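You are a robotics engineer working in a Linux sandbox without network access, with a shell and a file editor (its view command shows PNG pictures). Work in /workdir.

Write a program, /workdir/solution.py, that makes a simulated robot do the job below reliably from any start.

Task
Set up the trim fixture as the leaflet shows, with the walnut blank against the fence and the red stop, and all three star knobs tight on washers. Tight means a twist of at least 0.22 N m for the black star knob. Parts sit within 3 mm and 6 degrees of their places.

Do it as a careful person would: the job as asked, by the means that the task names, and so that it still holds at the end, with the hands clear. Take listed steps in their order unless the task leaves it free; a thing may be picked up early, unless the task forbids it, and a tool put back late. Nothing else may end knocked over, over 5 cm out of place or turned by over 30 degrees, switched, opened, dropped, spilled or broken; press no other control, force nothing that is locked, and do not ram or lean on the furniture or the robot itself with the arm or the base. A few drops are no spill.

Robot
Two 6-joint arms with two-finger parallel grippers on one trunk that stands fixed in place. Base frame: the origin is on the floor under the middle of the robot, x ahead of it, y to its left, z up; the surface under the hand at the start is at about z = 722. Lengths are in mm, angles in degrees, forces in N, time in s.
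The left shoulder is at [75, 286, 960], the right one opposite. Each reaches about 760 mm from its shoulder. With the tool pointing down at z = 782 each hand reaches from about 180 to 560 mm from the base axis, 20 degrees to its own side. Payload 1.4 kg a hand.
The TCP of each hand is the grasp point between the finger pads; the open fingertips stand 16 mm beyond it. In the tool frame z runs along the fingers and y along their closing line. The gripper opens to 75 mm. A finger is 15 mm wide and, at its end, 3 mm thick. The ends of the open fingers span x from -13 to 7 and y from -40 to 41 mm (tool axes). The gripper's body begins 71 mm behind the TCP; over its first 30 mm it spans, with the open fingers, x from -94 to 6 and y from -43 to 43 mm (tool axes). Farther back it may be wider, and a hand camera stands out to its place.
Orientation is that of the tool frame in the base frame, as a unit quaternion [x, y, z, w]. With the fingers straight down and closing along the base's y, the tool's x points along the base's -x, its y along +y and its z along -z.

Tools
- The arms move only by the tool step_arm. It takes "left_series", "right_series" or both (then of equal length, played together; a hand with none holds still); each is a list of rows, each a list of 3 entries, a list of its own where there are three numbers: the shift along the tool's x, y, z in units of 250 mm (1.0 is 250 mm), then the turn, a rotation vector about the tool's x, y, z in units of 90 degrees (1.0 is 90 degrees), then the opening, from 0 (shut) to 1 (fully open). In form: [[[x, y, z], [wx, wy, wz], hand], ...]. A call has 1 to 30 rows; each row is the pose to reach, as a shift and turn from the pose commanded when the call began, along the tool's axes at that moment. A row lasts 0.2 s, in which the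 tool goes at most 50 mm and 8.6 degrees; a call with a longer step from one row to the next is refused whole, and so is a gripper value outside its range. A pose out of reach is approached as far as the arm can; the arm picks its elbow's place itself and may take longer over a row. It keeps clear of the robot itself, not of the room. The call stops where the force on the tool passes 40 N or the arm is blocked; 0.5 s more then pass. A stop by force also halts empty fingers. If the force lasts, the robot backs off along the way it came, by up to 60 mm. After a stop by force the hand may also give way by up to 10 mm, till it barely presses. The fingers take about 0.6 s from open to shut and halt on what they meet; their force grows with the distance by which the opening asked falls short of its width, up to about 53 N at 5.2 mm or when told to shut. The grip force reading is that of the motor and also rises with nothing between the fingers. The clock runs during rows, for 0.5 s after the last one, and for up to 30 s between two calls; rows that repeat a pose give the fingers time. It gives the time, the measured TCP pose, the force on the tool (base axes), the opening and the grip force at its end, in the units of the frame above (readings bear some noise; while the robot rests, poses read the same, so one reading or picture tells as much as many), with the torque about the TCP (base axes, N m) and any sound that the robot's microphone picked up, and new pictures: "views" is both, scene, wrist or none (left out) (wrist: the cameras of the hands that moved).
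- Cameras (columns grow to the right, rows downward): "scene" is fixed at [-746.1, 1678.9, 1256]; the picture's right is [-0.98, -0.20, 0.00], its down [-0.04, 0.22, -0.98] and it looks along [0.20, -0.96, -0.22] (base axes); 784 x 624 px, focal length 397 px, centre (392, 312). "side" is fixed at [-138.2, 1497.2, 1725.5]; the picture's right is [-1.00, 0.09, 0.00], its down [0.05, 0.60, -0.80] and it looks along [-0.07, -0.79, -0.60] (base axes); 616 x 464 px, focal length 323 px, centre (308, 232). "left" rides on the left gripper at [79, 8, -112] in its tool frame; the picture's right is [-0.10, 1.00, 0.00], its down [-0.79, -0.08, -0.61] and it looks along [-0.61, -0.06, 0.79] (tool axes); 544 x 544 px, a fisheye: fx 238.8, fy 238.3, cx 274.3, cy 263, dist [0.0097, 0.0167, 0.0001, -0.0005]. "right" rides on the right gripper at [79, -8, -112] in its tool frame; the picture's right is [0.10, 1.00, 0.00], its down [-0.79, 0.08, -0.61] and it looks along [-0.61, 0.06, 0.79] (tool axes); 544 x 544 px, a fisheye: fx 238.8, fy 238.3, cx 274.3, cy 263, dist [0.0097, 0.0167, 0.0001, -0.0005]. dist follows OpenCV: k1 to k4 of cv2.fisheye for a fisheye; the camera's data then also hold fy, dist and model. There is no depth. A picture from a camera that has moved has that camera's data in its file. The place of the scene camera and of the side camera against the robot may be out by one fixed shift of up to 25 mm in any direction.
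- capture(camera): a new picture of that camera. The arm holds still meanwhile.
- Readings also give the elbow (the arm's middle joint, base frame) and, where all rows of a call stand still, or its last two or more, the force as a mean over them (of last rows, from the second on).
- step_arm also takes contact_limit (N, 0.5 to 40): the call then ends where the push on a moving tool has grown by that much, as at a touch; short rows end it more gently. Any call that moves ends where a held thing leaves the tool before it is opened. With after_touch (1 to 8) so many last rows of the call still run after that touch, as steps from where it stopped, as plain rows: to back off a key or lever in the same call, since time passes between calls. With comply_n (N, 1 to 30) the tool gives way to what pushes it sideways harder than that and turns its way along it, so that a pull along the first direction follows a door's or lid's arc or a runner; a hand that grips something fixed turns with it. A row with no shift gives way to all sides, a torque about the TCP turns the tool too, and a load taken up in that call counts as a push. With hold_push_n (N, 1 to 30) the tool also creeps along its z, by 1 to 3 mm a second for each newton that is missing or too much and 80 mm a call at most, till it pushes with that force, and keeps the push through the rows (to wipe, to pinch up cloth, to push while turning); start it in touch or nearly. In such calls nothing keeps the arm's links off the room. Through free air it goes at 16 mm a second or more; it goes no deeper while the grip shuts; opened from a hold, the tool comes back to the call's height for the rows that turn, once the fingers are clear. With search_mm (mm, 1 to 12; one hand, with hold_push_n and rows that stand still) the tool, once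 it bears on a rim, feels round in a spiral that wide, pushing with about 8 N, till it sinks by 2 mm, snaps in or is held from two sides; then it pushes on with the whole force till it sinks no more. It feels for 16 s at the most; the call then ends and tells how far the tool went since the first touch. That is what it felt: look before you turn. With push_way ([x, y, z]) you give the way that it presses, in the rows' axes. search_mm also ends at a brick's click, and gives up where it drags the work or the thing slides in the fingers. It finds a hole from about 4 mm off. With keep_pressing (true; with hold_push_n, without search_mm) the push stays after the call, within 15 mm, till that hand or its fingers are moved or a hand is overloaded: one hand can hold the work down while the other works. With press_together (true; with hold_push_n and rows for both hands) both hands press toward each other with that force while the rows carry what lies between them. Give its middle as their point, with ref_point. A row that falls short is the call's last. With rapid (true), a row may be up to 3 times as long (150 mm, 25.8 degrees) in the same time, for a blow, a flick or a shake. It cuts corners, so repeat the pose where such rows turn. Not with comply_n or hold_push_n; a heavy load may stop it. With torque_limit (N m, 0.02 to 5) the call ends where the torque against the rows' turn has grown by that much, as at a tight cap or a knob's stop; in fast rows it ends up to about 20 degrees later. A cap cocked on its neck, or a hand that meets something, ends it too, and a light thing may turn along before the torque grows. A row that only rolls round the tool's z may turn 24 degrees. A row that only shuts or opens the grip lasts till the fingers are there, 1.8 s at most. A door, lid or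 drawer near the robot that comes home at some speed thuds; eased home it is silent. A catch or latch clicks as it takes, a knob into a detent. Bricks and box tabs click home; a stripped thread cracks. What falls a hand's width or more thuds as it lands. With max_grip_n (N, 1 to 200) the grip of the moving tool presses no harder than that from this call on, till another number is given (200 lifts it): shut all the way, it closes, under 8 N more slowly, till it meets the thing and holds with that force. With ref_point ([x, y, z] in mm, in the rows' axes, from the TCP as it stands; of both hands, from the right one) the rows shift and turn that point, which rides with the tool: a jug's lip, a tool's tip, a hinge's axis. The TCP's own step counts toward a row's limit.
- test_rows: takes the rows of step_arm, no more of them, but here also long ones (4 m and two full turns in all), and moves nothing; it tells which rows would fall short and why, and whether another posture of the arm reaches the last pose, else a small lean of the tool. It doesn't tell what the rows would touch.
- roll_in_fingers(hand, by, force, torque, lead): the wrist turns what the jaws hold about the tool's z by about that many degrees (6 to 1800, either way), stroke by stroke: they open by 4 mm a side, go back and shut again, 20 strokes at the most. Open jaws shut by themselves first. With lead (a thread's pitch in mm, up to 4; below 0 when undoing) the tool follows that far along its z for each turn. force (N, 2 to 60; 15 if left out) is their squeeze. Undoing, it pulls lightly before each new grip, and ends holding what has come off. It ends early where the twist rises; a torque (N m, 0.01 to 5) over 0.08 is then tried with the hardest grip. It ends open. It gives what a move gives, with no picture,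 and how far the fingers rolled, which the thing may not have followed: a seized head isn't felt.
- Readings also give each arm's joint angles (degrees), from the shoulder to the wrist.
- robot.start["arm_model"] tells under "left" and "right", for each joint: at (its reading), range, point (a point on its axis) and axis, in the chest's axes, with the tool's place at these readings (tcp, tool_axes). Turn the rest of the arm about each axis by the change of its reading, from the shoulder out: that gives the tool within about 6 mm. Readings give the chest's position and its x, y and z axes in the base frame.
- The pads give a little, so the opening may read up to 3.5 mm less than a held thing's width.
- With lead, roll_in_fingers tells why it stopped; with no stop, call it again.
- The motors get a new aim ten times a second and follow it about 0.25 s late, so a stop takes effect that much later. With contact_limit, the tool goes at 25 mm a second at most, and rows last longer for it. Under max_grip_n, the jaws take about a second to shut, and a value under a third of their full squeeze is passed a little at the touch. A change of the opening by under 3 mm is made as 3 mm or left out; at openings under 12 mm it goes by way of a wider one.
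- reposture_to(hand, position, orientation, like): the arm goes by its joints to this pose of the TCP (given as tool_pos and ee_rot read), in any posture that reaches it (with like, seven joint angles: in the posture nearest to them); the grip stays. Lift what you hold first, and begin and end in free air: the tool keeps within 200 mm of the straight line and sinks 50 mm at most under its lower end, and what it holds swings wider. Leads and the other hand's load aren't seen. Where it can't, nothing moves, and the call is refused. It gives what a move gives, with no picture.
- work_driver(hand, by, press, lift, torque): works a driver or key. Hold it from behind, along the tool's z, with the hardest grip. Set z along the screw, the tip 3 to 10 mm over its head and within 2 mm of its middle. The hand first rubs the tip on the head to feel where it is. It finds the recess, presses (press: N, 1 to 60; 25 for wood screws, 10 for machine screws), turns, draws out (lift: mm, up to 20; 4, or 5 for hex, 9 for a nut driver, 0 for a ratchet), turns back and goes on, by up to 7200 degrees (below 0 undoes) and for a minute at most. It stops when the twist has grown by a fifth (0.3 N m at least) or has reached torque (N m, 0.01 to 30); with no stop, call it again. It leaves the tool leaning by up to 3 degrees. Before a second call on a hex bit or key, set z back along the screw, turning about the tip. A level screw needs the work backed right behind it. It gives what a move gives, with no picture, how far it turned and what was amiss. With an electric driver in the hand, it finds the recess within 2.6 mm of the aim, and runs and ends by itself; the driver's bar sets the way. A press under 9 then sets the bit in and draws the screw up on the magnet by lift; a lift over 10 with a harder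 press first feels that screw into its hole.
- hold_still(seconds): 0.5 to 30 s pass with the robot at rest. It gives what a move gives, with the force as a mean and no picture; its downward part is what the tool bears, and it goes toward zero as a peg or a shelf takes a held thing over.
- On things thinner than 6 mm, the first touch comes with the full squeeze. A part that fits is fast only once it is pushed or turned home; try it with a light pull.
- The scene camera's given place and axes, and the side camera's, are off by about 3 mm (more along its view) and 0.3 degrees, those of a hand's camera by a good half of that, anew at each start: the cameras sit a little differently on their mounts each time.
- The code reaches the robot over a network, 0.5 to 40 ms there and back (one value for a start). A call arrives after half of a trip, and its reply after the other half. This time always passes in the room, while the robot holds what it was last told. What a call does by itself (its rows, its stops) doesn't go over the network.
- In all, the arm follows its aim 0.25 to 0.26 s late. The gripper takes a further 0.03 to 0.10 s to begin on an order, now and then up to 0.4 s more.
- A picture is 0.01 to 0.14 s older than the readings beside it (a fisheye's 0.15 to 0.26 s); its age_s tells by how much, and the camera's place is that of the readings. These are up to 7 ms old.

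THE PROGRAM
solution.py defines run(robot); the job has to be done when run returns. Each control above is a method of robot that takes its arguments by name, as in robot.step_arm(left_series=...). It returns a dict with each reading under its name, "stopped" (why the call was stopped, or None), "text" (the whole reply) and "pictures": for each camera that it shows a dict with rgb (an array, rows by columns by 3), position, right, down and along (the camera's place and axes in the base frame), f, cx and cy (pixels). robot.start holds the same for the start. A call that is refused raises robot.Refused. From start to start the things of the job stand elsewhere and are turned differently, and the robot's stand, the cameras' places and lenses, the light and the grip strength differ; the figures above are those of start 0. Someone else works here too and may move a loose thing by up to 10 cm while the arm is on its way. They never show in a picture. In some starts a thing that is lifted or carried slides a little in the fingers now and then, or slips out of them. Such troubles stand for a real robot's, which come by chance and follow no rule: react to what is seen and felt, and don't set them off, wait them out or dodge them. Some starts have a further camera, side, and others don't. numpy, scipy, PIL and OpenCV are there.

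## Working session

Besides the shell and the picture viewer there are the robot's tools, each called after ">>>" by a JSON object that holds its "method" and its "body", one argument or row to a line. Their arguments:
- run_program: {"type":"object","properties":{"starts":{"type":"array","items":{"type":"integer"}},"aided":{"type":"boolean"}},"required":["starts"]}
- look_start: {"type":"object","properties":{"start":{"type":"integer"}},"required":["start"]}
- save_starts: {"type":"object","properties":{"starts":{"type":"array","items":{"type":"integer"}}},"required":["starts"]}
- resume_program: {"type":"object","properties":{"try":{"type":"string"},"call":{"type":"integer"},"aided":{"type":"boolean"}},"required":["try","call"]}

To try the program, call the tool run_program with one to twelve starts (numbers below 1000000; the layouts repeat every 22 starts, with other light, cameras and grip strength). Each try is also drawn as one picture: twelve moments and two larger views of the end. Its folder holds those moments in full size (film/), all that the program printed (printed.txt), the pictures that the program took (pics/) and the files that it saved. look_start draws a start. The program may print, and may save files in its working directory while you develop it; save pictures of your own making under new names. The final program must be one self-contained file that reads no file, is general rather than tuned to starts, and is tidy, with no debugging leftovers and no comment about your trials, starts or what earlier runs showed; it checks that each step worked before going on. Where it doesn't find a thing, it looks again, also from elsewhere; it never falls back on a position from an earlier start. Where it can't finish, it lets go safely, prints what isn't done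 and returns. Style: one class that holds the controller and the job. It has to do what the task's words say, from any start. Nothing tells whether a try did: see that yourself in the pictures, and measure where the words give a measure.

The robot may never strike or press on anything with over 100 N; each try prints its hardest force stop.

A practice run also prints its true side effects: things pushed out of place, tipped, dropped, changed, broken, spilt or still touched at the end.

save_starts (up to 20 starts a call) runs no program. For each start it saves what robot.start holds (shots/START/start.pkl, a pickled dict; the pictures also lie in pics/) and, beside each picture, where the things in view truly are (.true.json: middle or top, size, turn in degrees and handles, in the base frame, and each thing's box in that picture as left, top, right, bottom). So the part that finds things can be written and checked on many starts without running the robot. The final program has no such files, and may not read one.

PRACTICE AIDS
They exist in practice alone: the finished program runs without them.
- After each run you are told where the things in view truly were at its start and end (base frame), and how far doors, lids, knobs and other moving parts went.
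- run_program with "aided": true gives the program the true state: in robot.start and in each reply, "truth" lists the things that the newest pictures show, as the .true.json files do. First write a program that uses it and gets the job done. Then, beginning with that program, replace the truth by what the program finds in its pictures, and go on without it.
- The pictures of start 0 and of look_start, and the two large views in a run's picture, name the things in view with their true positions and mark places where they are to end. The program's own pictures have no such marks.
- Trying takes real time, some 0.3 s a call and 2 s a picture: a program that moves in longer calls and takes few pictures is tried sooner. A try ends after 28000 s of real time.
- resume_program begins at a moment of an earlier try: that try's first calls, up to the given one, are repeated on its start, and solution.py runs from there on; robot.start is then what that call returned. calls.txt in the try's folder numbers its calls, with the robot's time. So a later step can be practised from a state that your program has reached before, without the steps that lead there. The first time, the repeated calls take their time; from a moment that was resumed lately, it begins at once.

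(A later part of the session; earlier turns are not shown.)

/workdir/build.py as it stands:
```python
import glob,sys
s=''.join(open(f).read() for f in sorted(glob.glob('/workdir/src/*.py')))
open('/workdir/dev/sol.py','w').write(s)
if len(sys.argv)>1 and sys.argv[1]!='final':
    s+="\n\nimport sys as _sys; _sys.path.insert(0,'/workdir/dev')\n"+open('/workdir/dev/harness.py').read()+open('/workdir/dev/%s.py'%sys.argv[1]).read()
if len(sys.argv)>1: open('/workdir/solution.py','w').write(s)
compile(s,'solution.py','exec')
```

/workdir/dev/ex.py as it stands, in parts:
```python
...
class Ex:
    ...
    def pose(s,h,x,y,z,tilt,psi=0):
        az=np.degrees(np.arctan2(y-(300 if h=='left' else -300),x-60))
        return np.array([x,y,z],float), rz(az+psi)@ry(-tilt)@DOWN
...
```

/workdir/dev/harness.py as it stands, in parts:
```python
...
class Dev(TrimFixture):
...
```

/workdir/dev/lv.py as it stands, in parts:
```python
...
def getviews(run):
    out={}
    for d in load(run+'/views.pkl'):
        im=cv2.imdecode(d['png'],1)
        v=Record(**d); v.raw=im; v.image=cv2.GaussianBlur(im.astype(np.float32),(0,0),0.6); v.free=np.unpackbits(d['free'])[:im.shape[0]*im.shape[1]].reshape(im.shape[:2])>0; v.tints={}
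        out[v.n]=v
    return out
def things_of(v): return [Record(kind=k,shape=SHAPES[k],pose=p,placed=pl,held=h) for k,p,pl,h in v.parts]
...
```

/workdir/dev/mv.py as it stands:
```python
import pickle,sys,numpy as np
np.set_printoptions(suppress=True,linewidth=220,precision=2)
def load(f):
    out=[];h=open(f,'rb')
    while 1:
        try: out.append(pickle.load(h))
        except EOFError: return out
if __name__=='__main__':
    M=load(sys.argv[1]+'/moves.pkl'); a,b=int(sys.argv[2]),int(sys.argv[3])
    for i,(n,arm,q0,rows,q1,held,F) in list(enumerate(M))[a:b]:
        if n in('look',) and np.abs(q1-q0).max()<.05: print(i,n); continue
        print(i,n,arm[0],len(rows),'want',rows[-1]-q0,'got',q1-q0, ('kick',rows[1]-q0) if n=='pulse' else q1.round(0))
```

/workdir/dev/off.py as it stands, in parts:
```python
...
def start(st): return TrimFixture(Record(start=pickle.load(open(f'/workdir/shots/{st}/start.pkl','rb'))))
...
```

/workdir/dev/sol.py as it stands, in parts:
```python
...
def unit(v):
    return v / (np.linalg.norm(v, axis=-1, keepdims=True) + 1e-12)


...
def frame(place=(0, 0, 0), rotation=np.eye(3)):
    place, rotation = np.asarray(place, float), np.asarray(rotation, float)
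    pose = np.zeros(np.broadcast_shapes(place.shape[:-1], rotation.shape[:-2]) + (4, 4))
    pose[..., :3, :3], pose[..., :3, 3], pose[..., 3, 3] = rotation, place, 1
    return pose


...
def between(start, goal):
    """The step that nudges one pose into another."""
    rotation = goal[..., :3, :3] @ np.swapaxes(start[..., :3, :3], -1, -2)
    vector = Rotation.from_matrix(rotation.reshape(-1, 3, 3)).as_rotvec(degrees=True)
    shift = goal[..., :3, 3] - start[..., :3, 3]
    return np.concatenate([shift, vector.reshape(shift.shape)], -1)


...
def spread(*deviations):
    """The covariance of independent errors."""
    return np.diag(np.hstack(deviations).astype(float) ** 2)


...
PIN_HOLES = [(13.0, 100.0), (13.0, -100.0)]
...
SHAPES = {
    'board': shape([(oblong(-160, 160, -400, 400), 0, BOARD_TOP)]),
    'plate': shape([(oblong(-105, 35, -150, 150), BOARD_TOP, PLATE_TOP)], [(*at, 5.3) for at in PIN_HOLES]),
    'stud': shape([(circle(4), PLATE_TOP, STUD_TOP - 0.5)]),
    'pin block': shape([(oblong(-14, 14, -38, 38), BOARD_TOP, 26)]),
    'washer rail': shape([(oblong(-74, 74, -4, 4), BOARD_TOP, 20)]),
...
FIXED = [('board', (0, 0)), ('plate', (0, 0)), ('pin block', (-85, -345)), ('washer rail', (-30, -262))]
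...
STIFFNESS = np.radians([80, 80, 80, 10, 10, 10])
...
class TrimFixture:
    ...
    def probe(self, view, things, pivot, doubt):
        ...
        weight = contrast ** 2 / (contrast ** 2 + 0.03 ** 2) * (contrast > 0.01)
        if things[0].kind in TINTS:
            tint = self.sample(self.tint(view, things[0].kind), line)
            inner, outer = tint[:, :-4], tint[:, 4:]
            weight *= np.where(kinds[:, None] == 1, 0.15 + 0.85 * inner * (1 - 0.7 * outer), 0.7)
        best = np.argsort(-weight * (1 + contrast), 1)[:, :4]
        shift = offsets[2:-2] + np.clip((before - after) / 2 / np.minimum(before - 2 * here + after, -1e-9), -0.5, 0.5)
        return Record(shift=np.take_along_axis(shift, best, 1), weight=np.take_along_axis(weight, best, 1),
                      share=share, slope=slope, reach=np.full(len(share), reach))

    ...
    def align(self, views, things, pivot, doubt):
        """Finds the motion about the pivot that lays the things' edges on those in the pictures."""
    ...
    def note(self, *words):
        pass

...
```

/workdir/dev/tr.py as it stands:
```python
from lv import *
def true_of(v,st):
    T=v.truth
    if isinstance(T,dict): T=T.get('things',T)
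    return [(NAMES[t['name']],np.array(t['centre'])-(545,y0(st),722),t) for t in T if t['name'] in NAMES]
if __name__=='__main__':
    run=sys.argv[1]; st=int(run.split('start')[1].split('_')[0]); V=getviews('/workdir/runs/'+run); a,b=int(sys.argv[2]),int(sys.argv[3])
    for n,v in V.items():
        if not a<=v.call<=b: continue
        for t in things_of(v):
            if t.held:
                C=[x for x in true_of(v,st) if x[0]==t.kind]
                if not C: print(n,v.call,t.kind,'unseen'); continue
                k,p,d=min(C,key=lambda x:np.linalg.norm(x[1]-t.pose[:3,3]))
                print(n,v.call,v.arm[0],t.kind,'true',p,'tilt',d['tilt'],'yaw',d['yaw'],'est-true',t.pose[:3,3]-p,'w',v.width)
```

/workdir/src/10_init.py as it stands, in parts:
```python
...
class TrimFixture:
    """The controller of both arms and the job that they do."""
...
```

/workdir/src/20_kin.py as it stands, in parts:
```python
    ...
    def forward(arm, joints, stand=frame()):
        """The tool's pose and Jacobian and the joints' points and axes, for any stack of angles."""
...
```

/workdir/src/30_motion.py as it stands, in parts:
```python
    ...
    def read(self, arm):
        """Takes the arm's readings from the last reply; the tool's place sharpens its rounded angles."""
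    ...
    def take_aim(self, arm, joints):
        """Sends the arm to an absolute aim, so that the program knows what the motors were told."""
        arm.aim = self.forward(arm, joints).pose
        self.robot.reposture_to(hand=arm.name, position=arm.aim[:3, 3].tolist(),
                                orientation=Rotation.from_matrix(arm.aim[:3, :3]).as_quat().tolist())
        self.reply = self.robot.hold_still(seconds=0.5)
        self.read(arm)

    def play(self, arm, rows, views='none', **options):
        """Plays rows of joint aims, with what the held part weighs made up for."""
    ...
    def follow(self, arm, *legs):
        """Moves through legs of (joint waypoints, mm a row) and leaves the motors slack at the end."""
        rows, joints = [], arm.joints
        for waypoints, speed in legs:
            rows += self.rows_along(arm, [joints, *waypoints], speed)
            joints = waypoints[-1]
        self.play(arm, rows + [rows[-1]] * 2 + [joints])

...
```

View /tmp/a.png

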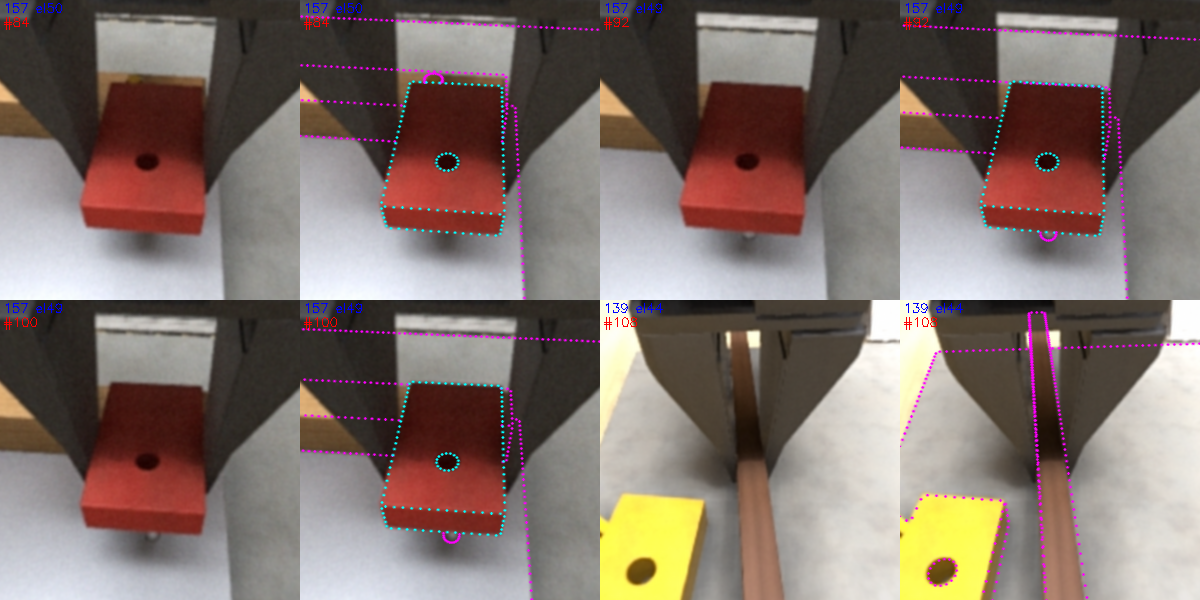

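```bash
cd /workdir/dev; export OMP_NUM_THREADS=1 OPENBLAS_NUM_THREADS=1; python3 - <<'E'
from mv import *
M=load('../runs/014_start13/moves.pkl')
idx=[i for i,m in enumerate(M) if m[5]=='stop' and m[1]=='right']
for i in idx[:34]:
    n,arm,q0,rows,q1,held,F=M[i]
    if n in('look',) and np.abs(q1-q0).max()<.08: continue
    print(i,n,'want',rows[-1]-q0,'got',q1-q0, (rows[1]-q0)[1:4] if n=='pulse' else q1.round(0))
E
```

```text
257 follow want [-0.07 -5.53 -1.91  7.49 -0.   -0.07] got [ 0.01 -5.45 -1.81  8.01  0.   -0.1 ] [ 51.  42.  92.  41.  89. -39.]
258 follow want [-23.49  21.35 -49.25  26.93   5.35  65.73] got [-23.87  20.89 -48.29  27.02   5.62  65.59] [27. 62. 44. 68. 95. 27.]
259 look want [0. 0. 0. 0. 0. 0.] got [ 0.02 -0.01 -0.    0.01 -0.01 -0.1 ] [27. 62. 44. 68. 95. 27.]
260 follow want [ 0.2   2.04 -0.58 -1.38 -0.76  0.  ] got [ 0.16  1.9  -0.01 -2.01 -0.89 -0.  ] [27. 64. 44. 66. 94. 27.]
261 look want [0. 0. 0. 0. 0. 0.] got [-0.05  0.01 -0.01  0.08 -0.02  0.01] [27. 64. 44. 66. 94. 27.]
262 pulse want [ 0.    0.23 -0.43  0.05 -0.07  0.11] got [ 0.01  0.13 -0.95  0.15 -0.    0.1 ] [ 1.55 -1.58  0.55]
263 pulse want [0.   0.36 0.   0.28 0.   0.  ] got [-0.    0.37 -0.04  0.57  0.    0.  ] [1.75 0.   0.91]
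264 pulse want [ 0.    0.    0.   -0.25 -0.06  0.  ] got [-0.04 -0.04 -0.38 -0.02 -0.08 -0.1 ] [ 0.    0.   -1.01]
265 look want [0. 0. 0. 0. 0. 0.] got [ 0.02 -0.02  0.02  0.04 -0.01  0.1 ] [27. 65. 43. 67. 94. 27.]
266 pulse want [0.   0.37 0.   0.   0.   0.  ] got [ 0.1   0.13 -0.02  0.05  0.1   0.  ] [1.75 0.   0.  ]
267 pulse want [0.   0.22 0.   0.   0.08 0.  ] got [0.   0.01 0.   0.1  0.   0.  ] [1.71 0.   0.  ]
268 pulse want [ 0.    0.21  0.   -0.1   0.08  0.  ] got [-0.13 -0.02  0.21 -0.27  0.21 -0.1 ] [ 1.81  0.   -0.91]
269 look want [0. 0. 0. 0. 0. 0.] got [ 0.02  0.04 -0.13  0.3  -0.01  0.  ] [27. 65. 43. 67. 94. 27.]
270 pulse want [ 0.    0.21 -0.39  0.   -0.29  0.  ] got [-0.03  0.48 -0.72 -0.02 -0.39 -0.  ] [ 1.91 -1.27  0.  ]
271 pulse want [ 0.13  0.   -0.22  0.41  0.32  0.  ] got [ 0.14  0.03 -0.56  0.83  0.39  0.  ] [ 0.   -0.92  1.11]
272 pulse want [ 0.    0.14  0.   -0.17  0.    0.  ] got [-0.02  0.01  0.11 -0.6   0.01 -0.  ] [ 1.7   0.   -0.92]
273 look want [0. 0. 0. 0. 0. 0.] got [ 0.   -0.01 -1.73  0.87 -0.    0.  ] [27. 65. 40. 68. 94. 27.]
274 pulse want [ 0.    0.75  0.49  0.3  -0.08  0.  ] got [-0.05  1.85 -0.04  1.05 -0.12 -0.  ] [2.47 1.59 0.93]
275 pulse want [ 0.   -0.8   0.   -0.4  -0.09  0.  ] got [-0.05 -0.15 -0.03 -0.4  -0.08 -0.  ] [-2.64  0.   -1.09]
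276 pulse want [ 0.   -0.62  0.    0.   -0.14  0.  ] got [ 0.06 -1.47  0.66 -0.18 -0.12  0.01] [-2.7  0.   0. ]
278 pulse want [ 0.    0.42  0.28 -0.32  0.19  0.12] got [-0.04  0.04  0.28 -0.28  0.21  0.1 ] [ 1.86  1.61 -0.97]
279 pulse want [ 0.    0.35  0.    0.   -0.12  0.  ] got [-0.    0.13  0.15 -0.05 -0.1  -0.  ] [1.96 0.   0.  ]
280 pulse want [0. 0. 0. 0. 0. 0.] got [ 0.02  0.01 -0.02  0.06 -0.01  0.  ] [0. 0. 0.]
282 pulse want [ 0.    0.    0.   -0.13  0.09  0.  ] got [ 0.06  0.02 -0.03 -0.06  0.21  0.  ] [ 0.    0.   -0.69]
283 look want [0. 0. 0. 0. 0. 0.] got [ 0.02 -0.03  0.72 -0.35 -0.01 -0.  ] [27. 66. 42. 68. 94. 27.]
284 pulse want [ 0.    0.    0.   -0.34  0.    0.  ] got [ 0.04  0.06 -0.01 -0.35 -0.01  0.01] [ 0.    0.   -1.05]
285 pulse want [0.   0.   0.   0.   0.12 0.  ] got [ 0.03 -0.02  0.74 -0.24  0.09 -0.  ] [0. 0. 0.]
286 pulse want [ 0.   -0.24 -0.36  0.    0.1   0.  ] got [ 0.05 -0.   -0.12 -0.03  0.02 -0.  ] [-2.03 -0.93  0.  ]
287 look want [0. 0. 0. 0. 0. 0.] got [-0.01 -0.01 -0.28  0.23  0.   -0.  ] [28. 66. 42. 68. 94. 27.]
288 pulse want [ 0.   -0.26 -0.47  0.27  0.    0.  ] got [ 0.02 -0.71  0.49  0.1  -0.01  0.  ] [-2.17 -1.17  0.88]
289 pulse want [ 0.    0.    0.   -0.56  0.    0.  ] got [ 0.   -0.    0.69 -0.42 -0.    0.  ] [ 0.    0.   -1.39]
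290 pulse want [ 0.    0.   -0.75 -0.07  0.    0.  ] got [ 0.01 -0.02 -0.21 -0.2  -0.01  0.  ] [ 0.   -1.71 -0.71]
```

```bash
cd /workdir; cat > dev/e3.py <<'E'
def run(robot):
    c=Dev(robot); np.set_printoptions(precision=2)
    a=c.arms[1]; c.take_aim(a,a.joints)
    def show(tag,q):
        c.read(a); s=c.forward(a,a.joints); J=s.jacobian.copy()
        tau=np.degrees(J[:3].T@a.force)/1000+J[3:].T@np.array(c.reply['right_torque'])
        c.note(tag,'dq',a.joints-q,'aim-q',(-tau/STIFFNESS)[1:4],'sum',(a.joints-q-tau/STIFFNESS)[1:4])
    zero=[[0,0,0],[0,0,0],1.0]
    for j4 in (30,):
        q=np.array([10,45,j4,70,90,10.])
        c.follow(a,([q],40)); show('moved',q)
        for i in range(6): c.reply=c.robot.hold_still(seconds=1); show('hold',q)
        for i in range(8): c.reply=c.robot.step_arm(right_series=[zero]*3,rapid=True,views='none'); show('rapid',q)
        for i in range(8): c.reply=c.robot.step_arm(right_series=[zero]*3,views='none'); show('plain',q)
        for i in range(6):
            c.play(a,[q+(0,0,0,1.5*(-1)**i,0,0)]*2+[q]); show('kick',q)
            c.reply=c.robot.hold_still(seconds=1); show(' hold',q)
            c.play(a,[q]); show(' one',q)
            c.reply=c.robot.hold_still(seconds=1); show(' hold',q)
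E
python3 build.py e3
```

```text
(no output)
```

>>> {"method": "run_program", "body": {
  "starts": [13]
}}

```text
start 13: the program ran to its end; ended at 61 s after 49 calls; force stops 0; side effects: none; picture: runs/015_start13/film.png
truly, at the start (base frame, mm): brass dowel pin middle [460.0, -283.0, 759.0], turned -90.0 degrees; brass dowel pin middle [460.0, -327.0, 759.0], turned -90.0 degrees; beech fence bar middle [545.0, 245.0, 749.0], turned 0.0 degrees; red stop block middle [639.0, 145.0, 742.0], turned 108.0 degrees; walnut edging blank middle [614.0, 362.0, 744.0], turned 0.0 degrees; yellow featherboard middle [480.0, 422.0, 742.0], turned -9.0 degrees; thick steel washer middle [460.0, -222.0, 743.0], turned -90.0 degrees; thick steel washer middle [515.0, -222.0, 743.0], turned -90.0 degrees; thick steel washer middle [570.0, -222.0, 743.0], turned -90.0 degrees; black star knob middle [428.0, -157.0, 746.0], turned 176.0 degrees; black star knob middle [507.0, -300.0, 746.0], turned 21.0 degrees; black star knob middle [626.0, -339.0, 746.0], turned 112.0 degrees; studded fixture plate middle [510.0, 40.0, 759.0], turned -90.0 degrees
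truly, at the end (base frame, mm): brass dowel pin middle [460.0, -283.0, 759.0], turned -90.0 degrees; brass dowel pin middle [460.0, -327.0, 759.0], turned -90.0 degrees; beech fence bar middle [545.0, 245.0, 749.0], turned 0.0 degrees; red stop block middle [639.0, 145.0, 742.0], turned 108.0 degrees; walnut edging blank middle [614.0, 362.0, 744.0], turned 0.0 degrees; yellow featherboard middle [480.0, 422.0, 742.0], turned -9.0 degrees; thick steel washer middle [460.0, -222.0, 743.0], turned -90.0 degrees; thick steel washer middle [515.0, -222.0, 743.0], turned -90.0 degrees; thick steel washer middle [570.0, -222.0, 743.0], turned -90.0 degrees; black star knob middle [428.0, -157.0, 746.0], turned 176.0 degrees; black star knob middle [507.0, -300.0, 746.0], turned 21.0 degrees; black star knob middle [626.0, -339.0, 746.0], turned 112.0 degrees; studded fixture plate middle [510.0, 40.0, 759.0], turned -90.0 degrees; fixture parts board middle [545.0, 40.0, 735.0], turned -90.0 degrees; trim fixture leaflet middle [820.0, 40.0, 855.0], turned -90.0 degrees
```

```bash
cd /workdir; cat runs/015_start13/log.txt
```

```text
3 moved dq [ 0.2  -0.2   0.72 -0.68  0.5   0.2 ] aim-q [-0.67 -0.86 -6.44] sum [-0.86 -0.15 -7.12]
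4 hold dq [ 0.16 -0.17  0.03 -0.18  0.41  0.2 ] aim-q [-0.58 -0.75 -5.59] sum [-0.75 -0.72 -5.77]
5 hold dq [ 0.17 -0.18  0.02 -0.19  0.41  0.2 ] aim-q [-0.64 -0.79 -5.6 ] sum [-0.82 -0.77 -5.79]
6 hold dq [ 0.17 -0.18  0.01 -0.2   0.41  0.2 ] aim-q [-0.72 -0.8  -5.4 ] sum [-0.89 -0.79 -5.6 ]
7 hold dq [ 0.17 -0.15 -0.06 -0.17  0.41  0.2 ] aim-q [-0.31 -0.53 -4.56] sum [-0.46 -0.59 -4.73]
8 hold dq [ 0.17 -0.14 -0.09 -0.16  0.41  0.2 ] aim-q [-0.89 -0.82 -4.44] sum [-1.03 -0.91 -4.6 ]
9 hold dq [ 0.17 -0.13 -0.14 -0.13  0.41  0.2 ] aim-q [-0.5  -0.69 -5.3 ] sum [-0.63 -0.82 -5.44]
10 rapid dq [ 0.18 -0.13 -0.14 -0.14  0.41  0.2 ] aim-q [-0.36 -0.49 -3.87] sum [-0.49 -0.63 -4.01]
11 rapid dq [ 0.19 -0.13 -0.14 -0.14  0.4   0.2 ] aim-q [-0.68 -0.81 -5.64] sum [-0.81 -0.95 -5.78]
12 rapid dq [ 0.18 -0.1  -0.21 -0.12  0.4   0.2 ] aim-q [-0.6  -0.59 -3.41] sum [-0.7  -0.8  -3.54]
13 rapid dq [ 0.18 -0.1  -0.22 -0.13  0.4   0.2 ] aim-q [-0.41 -0.49 -3.43] sum [-0.51 -0.71 -3.56]
14 rapid dq [ 0.18 -0.1  -0.22 -0.13  0.4   0.2 ] aim-q [-0.31 -0.54 -4.63] sum [-0.41 -0.75 -4.76]
15 rapid dq [ 0.18 -0.11 -0.22 -0.13  0.4   0.2 ] aim-q [-0.39 -0.5  -3.61] sum [-0.5  -0.72 -3.74]
16 rapid dq [ 0.18 -0.1  -0.23 -0.14  0.41  0.2 ] aim-q [-0.1  -0.4  -4.18] sum [-0.2  -0.63 -4.32]
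17 rapid dq [ 0.18 -0.08 -0.3  -0.11  0.41  0.2 ] aim-q [-0.58 -0.63 -4.15] sum [-0.66 -0.93 -4.26]
18 plain dq [ 0.19 -0.08 -0.3  -0.11  0.4   0.2 ] aim-q [-0.3  -0.56 -5.09] sum [-0.38 -0.86 -5.2 ]
19 plain dq [ 0.19 -0.09 -0.3  -0.11  0.4   0.2 ] aim-q [-0.24 -0.44 -3.95] sum [-0.33 -0.75 -4.07]
20 plain dq [ 0.19 -0.09 -0.3  -0.11  0.4   0.2 ] aim-q [-0.47 -0.57 -4.03] sum [-0.56 -0.87 -4.15]
21 plain dq [ 0.19 -0.08 -0.31 -0.13  0.4   0.2 ] aim-q [-0.55 -0.58 -3.62] sum [-0.63 -0.89 -3.75]
22 plain dq [ 0.19 -0.09 -0.31 -0.13  0.4   0.2 ] aim-q [-0.54 -0.58 -3.77] sum [-0.63 -0.9  -3.9 ]
23 plain dq [ 0.19 -0.06 -0.38 -0.1   0.4   0.2 ] aim-q [-0.45 -0.6  -4.52] sum [-0.51 -0.97 -4.62]
24 plain dq [ 0.17 -0.07 -0.37 -0.08  0.41  0.2 ] aim-q [-0.28 -0.26 -1.37] sum [-0.34 -0.62 -1.45]
25 plain dq [ 0.17 -0.07 -0.37 -0.08  0.41  0.2 ] aim-q [-0.5  -0.46 -2.53] sum [-0.57 -0.83 -2.61]
26 kick dq [0.07 0.03 0.72 0.71 0.41 0.2 ] aim-q [-0.35 -0.52 -4.22] sum [-0.32  0.21 -3.51]
27  hold dq [0.07 0.02 0.72 0.71 0.41 0.2 ] aim-q [-0.36 -0.53 -4.2 ] sum [-0.35  0.19 -3.49]
28  one dq [0.07 0.02 0.71 0.7  0.41 0.2 ] aim-q [-0.3  -0.49 -4.24] sum [-0.28  0.21 -3.54]
29  hold dq [0.07 0.01 0.7  0.69 0.41 0.2 ] aim-q [-0.34 -0.49 -3.88] sum [-0.33  0.21 -3.18]
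30 kick dq [ 0.1   0.22  0.7  -0.11  0.4   0.2 ] aim-q [0.56 0.78 6.03] sum [0.78 1.49 5.92]
31  hold dq [ 0.09  0.18  1.52 -0.36  0.4   0.2 ] aim-q [0.37 0.81 7.47] sum [0.56 2.33 7.11]
32  one dq [ 0.09  0.18  1.52 -0.36  0.4   0.2 ] aim-q [0.66 0.84 6.  ] sum [0.84 2.35 5.64]
33  hold dq [ 0.09  0.18  1.52 -0.35  0.4   0.2 ] aim-q [0.45 0.76 6.44] sum [0.62 2.29 6.1 ]
34 kick dq [-0.02 -0.15  0.49 -0.27  0.2   0.2 ] aim-q [-0.69 -0.79 -5.38] sum [-0.84 -0.3  -5.65]
35  hold dq [0.06 0.03 0.01 0.1  0.31 0.2 ] aim-q [0.46 0.59 4.33] sum [0.49 0.6  4.42]
36  one dq [0.06 0.03 0.01 0.1  0.31 0.2 ] aim-q [0.28 0.54 4.92] sum [0.31 0.56 5.02]
37  hold dq [0.05 0.03 0.03 0.12 0.32 0.2 ] aim-q [0.2  0.44 4.13] sum [0.23 0.46 4.25]
38 kick dq [ 0.06  0.17  1.39 -0.5   0.31  0.2 ] aim-q [-0.09  0.45  5.96] sum [0.08 1.84 5.47]
39  hold dq [ 0.06  0.14  1.51 -0.51  0.31  0.2 ] aim-q [0.47 0.85 7.43] sum [0.61 2.36 6.92]
40  one dq [ 0.05  0.14  1.52 -0.51  0.32  0.2 ] aim-q [0.31 0.65 5.95] sum [0.45 2.17 5.44]
41  hold dq [ 0.05  0.1   1.58 -0.53  0.31  0.2 ] aim-q [0.3  0.56 4.93] sum [0.4  2.15 4.4 ]
42 kick dq [ 0.06 -0.15  0.63 -0.3   0.31  0.2 ] aim-q [-0.44 -0.8  -6.97] sum [-0.59 -0.17 -7.27]
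43  hold dq [ 0.1  -0.01  1.01 -0.07  0.3   0.2 ] aim-q [0.31 0.28 1.5 ] sum [0.3  1.29 1.43]
44  one dq [ 0.1  -0.01  1.01 -0.07  0.3   0.2 ] aim-q [0.21 0.29 2.26] sum [0.21 1.31 2.19]
45  hold dq [ 0.1  -0.01  1.01 -0.07  0.3   0.2 ] aim-q [0.37 0.39 2.42] sum [0.37 1.4  2.35]
46 kick dq [ 0.06 -0.06  0.3  -0.43  0.31  0.2 ] aim-q [0.34 0.4  2.83] sum [0.28 0.7  2.4 ]
47  hold dq [ 0.06 -0.06  0.31 -0.41  0.31  0.2 ] aim-q [-0.03  0.08  1.2 ] sum [-0.09  0.39  0.79]
48  one dq [ 0.06 -0.06  0.31 -0.41  0.31  0.2 ] aim-q [-0.09  0.12  2.04] sum [-0.15  0.43  1.63]
49  hold dq [ 0.07 -0.06  0.31 -0.41  0.31  0.1 ] aim-q [0.32 0.43 3.28] sum [0.26 0.74 2.86]
```

```bash
cd /workdir; cat > dev/e3.py <<'E'
def run(robot):
    c=Dev(robot); np.set_printoptions(precision=2)
    a=c.arms[1]; c.take_aim(a,a.joints)
    def est(q):
        c.read(a); s=c.forward(a,a.joints); J=s.jacobian.copy()
        tau=np.degrees(J[:3].T@a.force)/1000+J[3:].T@np.array(c.reply['right_torque'])
        return round(float((a.joints-q-tau/STIFFNESS)[2]),1)
    def hold(q,t=1): c.reply=c.robot.hold_still(seconds=t); return est(q)
    def play(rows,rapid):
        aims=c.forward(a,np.array(rows)).pose; steps=between(frame(),np.linalg.inv(a.aim)@aims)
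        c.reply=c.robot.step_arm(right_series=[[(s[:3]/250).tolist(),(s[3:]/90).tolist(),1.0] for s in steps],views='none',rapid=rapid); a.aim=aims[-1]
    q=np.array([10,45,30,70,90,10.]); n=np.array([0,-.45,1,-.55,0,0])
    c.follow(a,([q],40)); hold(q)
    o=[]
    for k in list(range(0,8))+list(range(8,-8,-1)): play([q+n*k*.4],False); o.append((k*.4,hold(q)))
    c.note('ramp',['%.1f:%.1f'%x for x in o])
    for rapid in (True,False):
      for j,amp in ((3,1.5),(4,1.5),(5,1.5),(1,1.2)):
        o=[]
        for i in range(6):
            d=np.eye(6)[j]*amp*(-1)**i; play([q+d]*2+[q]*3,rapid); o.append((est(q),hold(q)))
        c.note('kick',rapid,j,o,'j3',c.reply['right_joint angles'][2])
    for j,amp in ((3,1.5),):
        o=[]
        for i in range(6):
            d=np.eye(6)[j]*amp*(-1)**i; play([q+d*s for s in (.5,1,1,.8,.6,.4,.2,.1,0,0,0)],False); o.append((est(q),hold(q)))
        c.note('slow',j,o)
E
python3 build.py e3
```

```text
(no output)
```

>>> {"method": "run_program", "body": {
  "starts": [13]
}}

```text
start 13: the program ran to its end; ended at 231 s after 160 calls; force stops 0; side effects: none; picture: runs/016_start13/film.png
truly, at the start (base frame, mm): brass dowel pin middle [460.0, -283.0, 759.0], turned -90.0 degrees; brass dowel pin middle [460.0, -327.0, 759.0], turned -90.0 degrees; beech fence bar middle [545.0, 245.0, 749.0], turned 0.0 degrees; red stop block middle [639.0, 145.0, 742.0], turned 108.0 degrees; walnut edging blank middle [614.0, 362.0, 744.0], turned 0.0 degrees; yellow featherboard middle [480.0, 422.0, 742.0], turned -9.0 degrees; thick steel washer middle [460.0, -222.0, 743.0], turned -90.0 degrees; thick steel washer middle [515.0, -222.0, 743.0], turned -90.0 degrees; thick steel washer middle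 [570.0, -222.0, 743.0], turned -90.0 degrees; black star knob middle [428.0, -157.0, 746.0], turned 176.0 degrees; black star knob middle [507.0, -300.0, 746.0], turned 21.0 degrees; black star knob middle [626.0, -339.0, 746.0], turned 112.0 degrees; studded fixture plate middle [510.0, 40.0, 759.0], turned -90.0 degrees
truly, at the end (base frame, mm): brass dowel pin middle [460.0, -283.0, 759.0], turned -90.0 degrees; brass dowel pin middle [460.0, -327.0, 759.0], turned -90.0 degrees; beech fence bar middle [545.0, 245.0, 749.0], turned 0.0 degrees; red stop block middle [639.0, 145.0, 742.0], turned 108.0 degrees; walnut edging blank middle [614.0, 362.0, 744.0], turned 0.0 degrees; yellow featherboard middle [480.0, 422.0, 742.0], turned -9.0 degrees; thick steel washer middle [460.0, -222.0, 743.0], turned -90.0 degrees; thick steel washer middle [515.0, -222.0, 743.0], turned -90.0 degrees; thick steel washer middle [570.0, -222.0, 743.0], turned -90.0 degrees; black star knob middle [428.0, -157.0, 746.0], turned 176.0 degrees; black star knob middle [507.0, -300.0, 746.0], turned 21.0 degrees; black star knob middle [626.0, -339.0, 746.0], turned 112.0 degrees; studded fixture plate middle [510.0, 40.0, 759.0], turned -90.0 degrees; fixture parts board middle [545.0, 40.0, 735.0], turned -90.0 degrees; trim fixture leaflet middle [820.0, 40.0, 855.0], turned -90.0 degrees
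```

```bash
cd /workdir; cat runs/016_start13/log.txt
```

```text
52 ramp ['0.0:-0.8', '0.4:-0.6', '0.8:-0.2', '1.2:0.0', '1.6:-0.0', '2.0:1.6', '2.4:1.9', '2.8:1.8', '3.2:3.0', '2.8:1.9', '2.4:1.7', '2.0:1.8', '1.6:1.1', '1.2:1.0', '0.8:-0.7', '0.4:-0.8', '0.0:-0.9', '-0.4:-0.7', '-0.8:-2.2', '-1.2:-2.3', '-1.6:-2.3', '-2.0:-2.9', '-2.4:-2.9', '-2.8:-3.2']
64 kick True 3 [(1.3, 1.4), (0.7, 0.9), (-0.7, -1.0), (1.2, 1.3), (-2.2, -1.8), (0.3, 0.2)] j3 0.0
76 kick True 4 [(0.6, 0.8), (-1.4, -1.3), (-0.4, -0.5), (-1.2, -1.2), (-0.6, -0.4), (2.4, 2.7)] j3 0.0
88 kick True 5 [(0.1, 0.2), (1.7, 1.9), (0.6, 0.8), (1.4, 1.2), (0.3, 0.5), (-0.8, -0.9)] j3 0.0
100 kick True 1 [(-0.6, -0.6), (0.3, 0.5), (0.7, 0.7), (2.0, 2.5), (-1.0, -1.1), (-0.9, -1.3)] j3 0.0
112 kick False 3 [(0.7, 0.8), (1.7, 1.5), (-0.2, -0.3), (0.9, 0.9), (1.5, 1.5), (0.7, 0.8)] j3 0.0
124 kick False 4 [(1.8, 1.8), (-0.4, 0.1), (1.6, 1.3), (0.6, 0.5), (0.5, 0.3), (-0.1, -0.2)] j3 0.0
136 kick False 5 [(-0.6, -0.4), (0.1, -0.0), (-0.4, -0.5), (1.3, 1.4), (-0.1, -0.4), (-1.1, 0.4)] j3 0.0
148 kick False 1 [(-0.2, -0.0), (1.3, 1.5), (0.3, 0.5), (1.7, 1.6), (-0.9, -0.6), (-2.7, -2.7)] j3 0.0
160 slow 3 [(-0.2, -0.1), (1.8, 1.7), (0.1, 0.0), (-0.1, -0.2), (-0.3, 0.0), (1.8, 1.7)]
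```

```bash
cd /workdir; cd dev; export OMP_NUM_THREADS=1 OPENBLAS_NUM_THREADS=1; cat > ba.py <<'E'
from tr import *
import inspect,textwrap,sol
src=textwrap.dedent(inspect.getsource(TrimFixture.probe)).replace("share=share, slope=slope,","share=share, slope=slope, points=points, names=names, kinds=kinds, ways=ways, sgn=np.take_along_axis(change[:,1:-1].mean(-1)/(colour[:, 2:-2].mean(-1) + 25),best,1), pix=pixels,")
exec(src,sol.__dict__); TrimFixture.probe2=sol.probe
c=start(0); D=[]
for run in sys.argv[1:]:
    for n,v in getviews('/workdir/runs/'+run).items():
        c.parts=things_of(v)
        fit=c.align([v],c.fixed,v.pose[:3,3],spread([1]*3,[.3]*3))
        if not fit or fit.merit<60: continue
        v.pose=np.linalg.inv(fit.motion)@v.pose
        e=c.probe2(v,c.fixed,v.pose[:3,3],spread([.1]*3,[.01]*3)); e.run=run; e.n=n; e.eye=v.pose[:3,3]; D.append(e)
pickle.dump(D,open('/tmp/ba.pkl','wb')); print(len(D))
E
python3 ba.py 014_start3 014_start5 014_start6 014_start13 014_start16 013_start9
cat > ba2.py <<'E'
from off import *
import sys
D=pickle.load(open('/tmp/ba.pkl','rb'))
def cols(e):
    P,N,K,S=e.points,e.names,e.kinds,e.slope[:,:3]; o={}
    for nm,at in FIXED:
        if nm=='stud':
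            m=(N==nm)&(np.linalg.norm(P[:,:2]-at,axis=1)<6); k='stud%d'%at[1]
            o[k+'x']=m*S[:,0]; o[k+'y']=m*S[:,1]; r=(unit(P[:,:2]-at)*S[:,:2]).sum(1)
            o['studr']=o.get('studr',0)+m*r; o['studtop']=o.get('studtop',0)+m*(P[:,2]>61)*S[:,2]; continue
        ol,lo,hi=SHAPES[nm].prisms[0]; ol=ol+at; m=N==nm
        for ax,a in enumerate('xy'):
            for j,b in enumerate((ol[:,ax].min(),ol[:,ax].max())): o[nm+a+str(j)]=m*(np.abs(P[:,ax]-b)<.01)*S[:,ax]
        o[nm+'top']=m*(np.abs(P[:,2]-hi)<.01)*S[:,2]
        if nm!='board': o[nm+'bot']=m*(np.abs(P[:,2]-lo)<.01)*S[:,2]
    for at in PIN_HOLES:
        m=(N=='plate')&(K==2)&(np.linalg.norm(P[:,:2]-at,axis=1)<7); o['hole%dx'%at[1]]=m*S[:,0]; o['hole%dy'%at[1]]=m*S[:,1]; o['holer']=o.get('holer',0)+m*(unit(P[:,:2]-at)*S[:,:2]).sum(1)
    return o
C=[cols(e) for e in D]; keys=list(C[0])+['bright']
A=[np.array([c[k] for k in keys[:-1]]).T for c in C]
def solve(sel,fixed):
    th=np.zeros(len(keys)); X6=[np.zeros(6) for e in D]
    prior=np.array([1e6 if k in fixed else .1 for k in keys])
    for it,blur in enumerate([1.2,1,1,.8,.8,.8,.7,.7]):
        H=np.diag(prior); g=np.zeros(len(keys)); keep=[]; rs=[]
        for i in sel:
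            e=D[i]; b=np.tanh(e.sgn*10)
            r=e.shift-(e.slope@X6[i]+A[i]@th[:-1])[:,None]-b*th[-1]
            w=e.weight*e.share[:,None]/(1+(r/blur)**2)**2; j=w.argmax(1); k=np.arange(len(j)); w=w[k,j]; y=e.shift[k,j]; B=np.c_[A[i],b[k,j]]; rs.append((r[k,j],w))
            Hx=(e.slope.T*w)@e.slope+np.diag([.05]*3+[.5]*3); Hxb=(e.slope.T*w)@B; gx=(e.slope.T*w)@y
            H+=(B.T*w)@B-Hxb.T@np.linalg.solve(Hx,Hxb); g+=(B.T*w)@y-Hxb.T@np.linalg.solve(Hx,gx); keep.append((i,Hx,Hxb,gx))
        th=np.linalg.solve(H,g)
        for i,Hx,Hxb,gx in keep: X6[i]=np.linalg.solve(Hx,gx-Hxb@th)
    r,w=(np.concatenate(x) for x in zip(*rs)); return th,np.sqrt((w*r*r).sum()/w.sum()),X6
if __name__=='__main__':
  fixed=['boardx0','boardx1','boardy0','boardy1','boardtop']
  R=[solve([i for i,e in enumerate(D) if run in(None,e.run)],fixed) for run in [None]+sorted({e.run for e in D})]
  print('rms',[round(r[1],3) for r in R])
  for k,key in enumerate(keys):
    if key not in fixed: print('%-16s'%key,' '.join('%5.2f'%r[0][k] for r in R))
E
python3 ba2.py
```

```text
374
rms [np.float64(0.203), np.float64(0.185), np.float64(0.206), np.float64(0.184), np.float64(0.171), np.float64(0.217), np.float64(0.195)]
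platex0           0.45  0.54  0.35  0.59  0.54  0.42  0.37
platex1          -0.03  0.29  0.06  0.00 -0.24 -0.07  0.15
platey0           0.30 -0.15  0.53  0.32 -0.08 -0.00  0.13
platey1           0.38  0.68  0.29  0.76 -0.23  0.09  0.12
platetop         -1.00 -0.73 -0.78 -1.17 -0.92 -0.73 -1.00
platebot         -0.99 -2.05 -0.88 -0.99 -0.69  0.01 -1.41
pin blockx0       0.15  0.21  0.16  0.21  0.16  0.05  0.13
pin blockx1      -0.38 -0.19 -0.32 -0.31 -0.42 -0.42 -0.51
pin blocky0       2.12  0.32  2.17  2.19  2.15  2.21  1.97
pin blocky1      -2.42 -2.63 -2.24 -2.45 -2.44 -2.42 -2.55
pin blocktop     -0.04 -0.04  0.00  0.13  0.09  0.11 -0.13
pin blockbot      0.58  0.71  0.67  0.73  0.77  0.79  0.39
washer railx0    -0.86 -0.77 -0.85 -0.76 -0.88 -0.87 -1.06
washer railx1     0.53  0.09  0.62  0.76  0.51  0.47  0.35
washer raily0     0.02 -0.35  0.14  0.09 -0.00  0.01  0.03
washer raily1    -0.17 -0.07 -0.05 -0.14 -0.27 -0.43 -0.27
washer railtop   -0.05  0.15 -0.01  0.09  0.12  0.29 -0.01
washer railbot    0.59  1.02  0.90  0.77  0.76  0.43  0.46
stud80x          -0.30 -0.20 -0.08 -0.28 -0.47 -0.26 -0.43
stud80y           0.58  0.66  0.32  0.85  0.22 -0.01  0.42
studr             0.00 -0.03  0.03 -0.01 -0.05  0.10  0.05
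studtop          -1.03 -0.72 -0.81 -1.39 -1.38 -0.65 -1.00
stud-10x         -0.42 -0.31 -0.34 -0.30 -0.45 -0.56 -0.52
stud-10y          0.39  0.30  0.29  0.46 -0.01  0.12  0.29
stud-112x        -0.17  0.08 -0.10 -0.26 -0.23 -0.07 -0.27
stud-112y        -0.01 -0.44  0.38  0.15 -0.43 -0.21 -0.20
hole100x         -0.37 -0.22 -0.27 -0.26 -0.56 -0.47 -0.43
hole100y          0.54  0.94  0.44  0.90  0.01  0.29  0.35
holer            -0.05 -0.09 -0.05 -0.09 -0.03 -0.09 -0.06
hole-100x        -0.33 -0.05 -0.29 -0.26 -0.48 -0.43 -0.42
hole-100y         0.02 -0.25  0.18  0.37 -0.38 -0.26 -0.09
bright           -0.06  0.09 -0.07  0.02 -0.03 -0.13 -0.19
```

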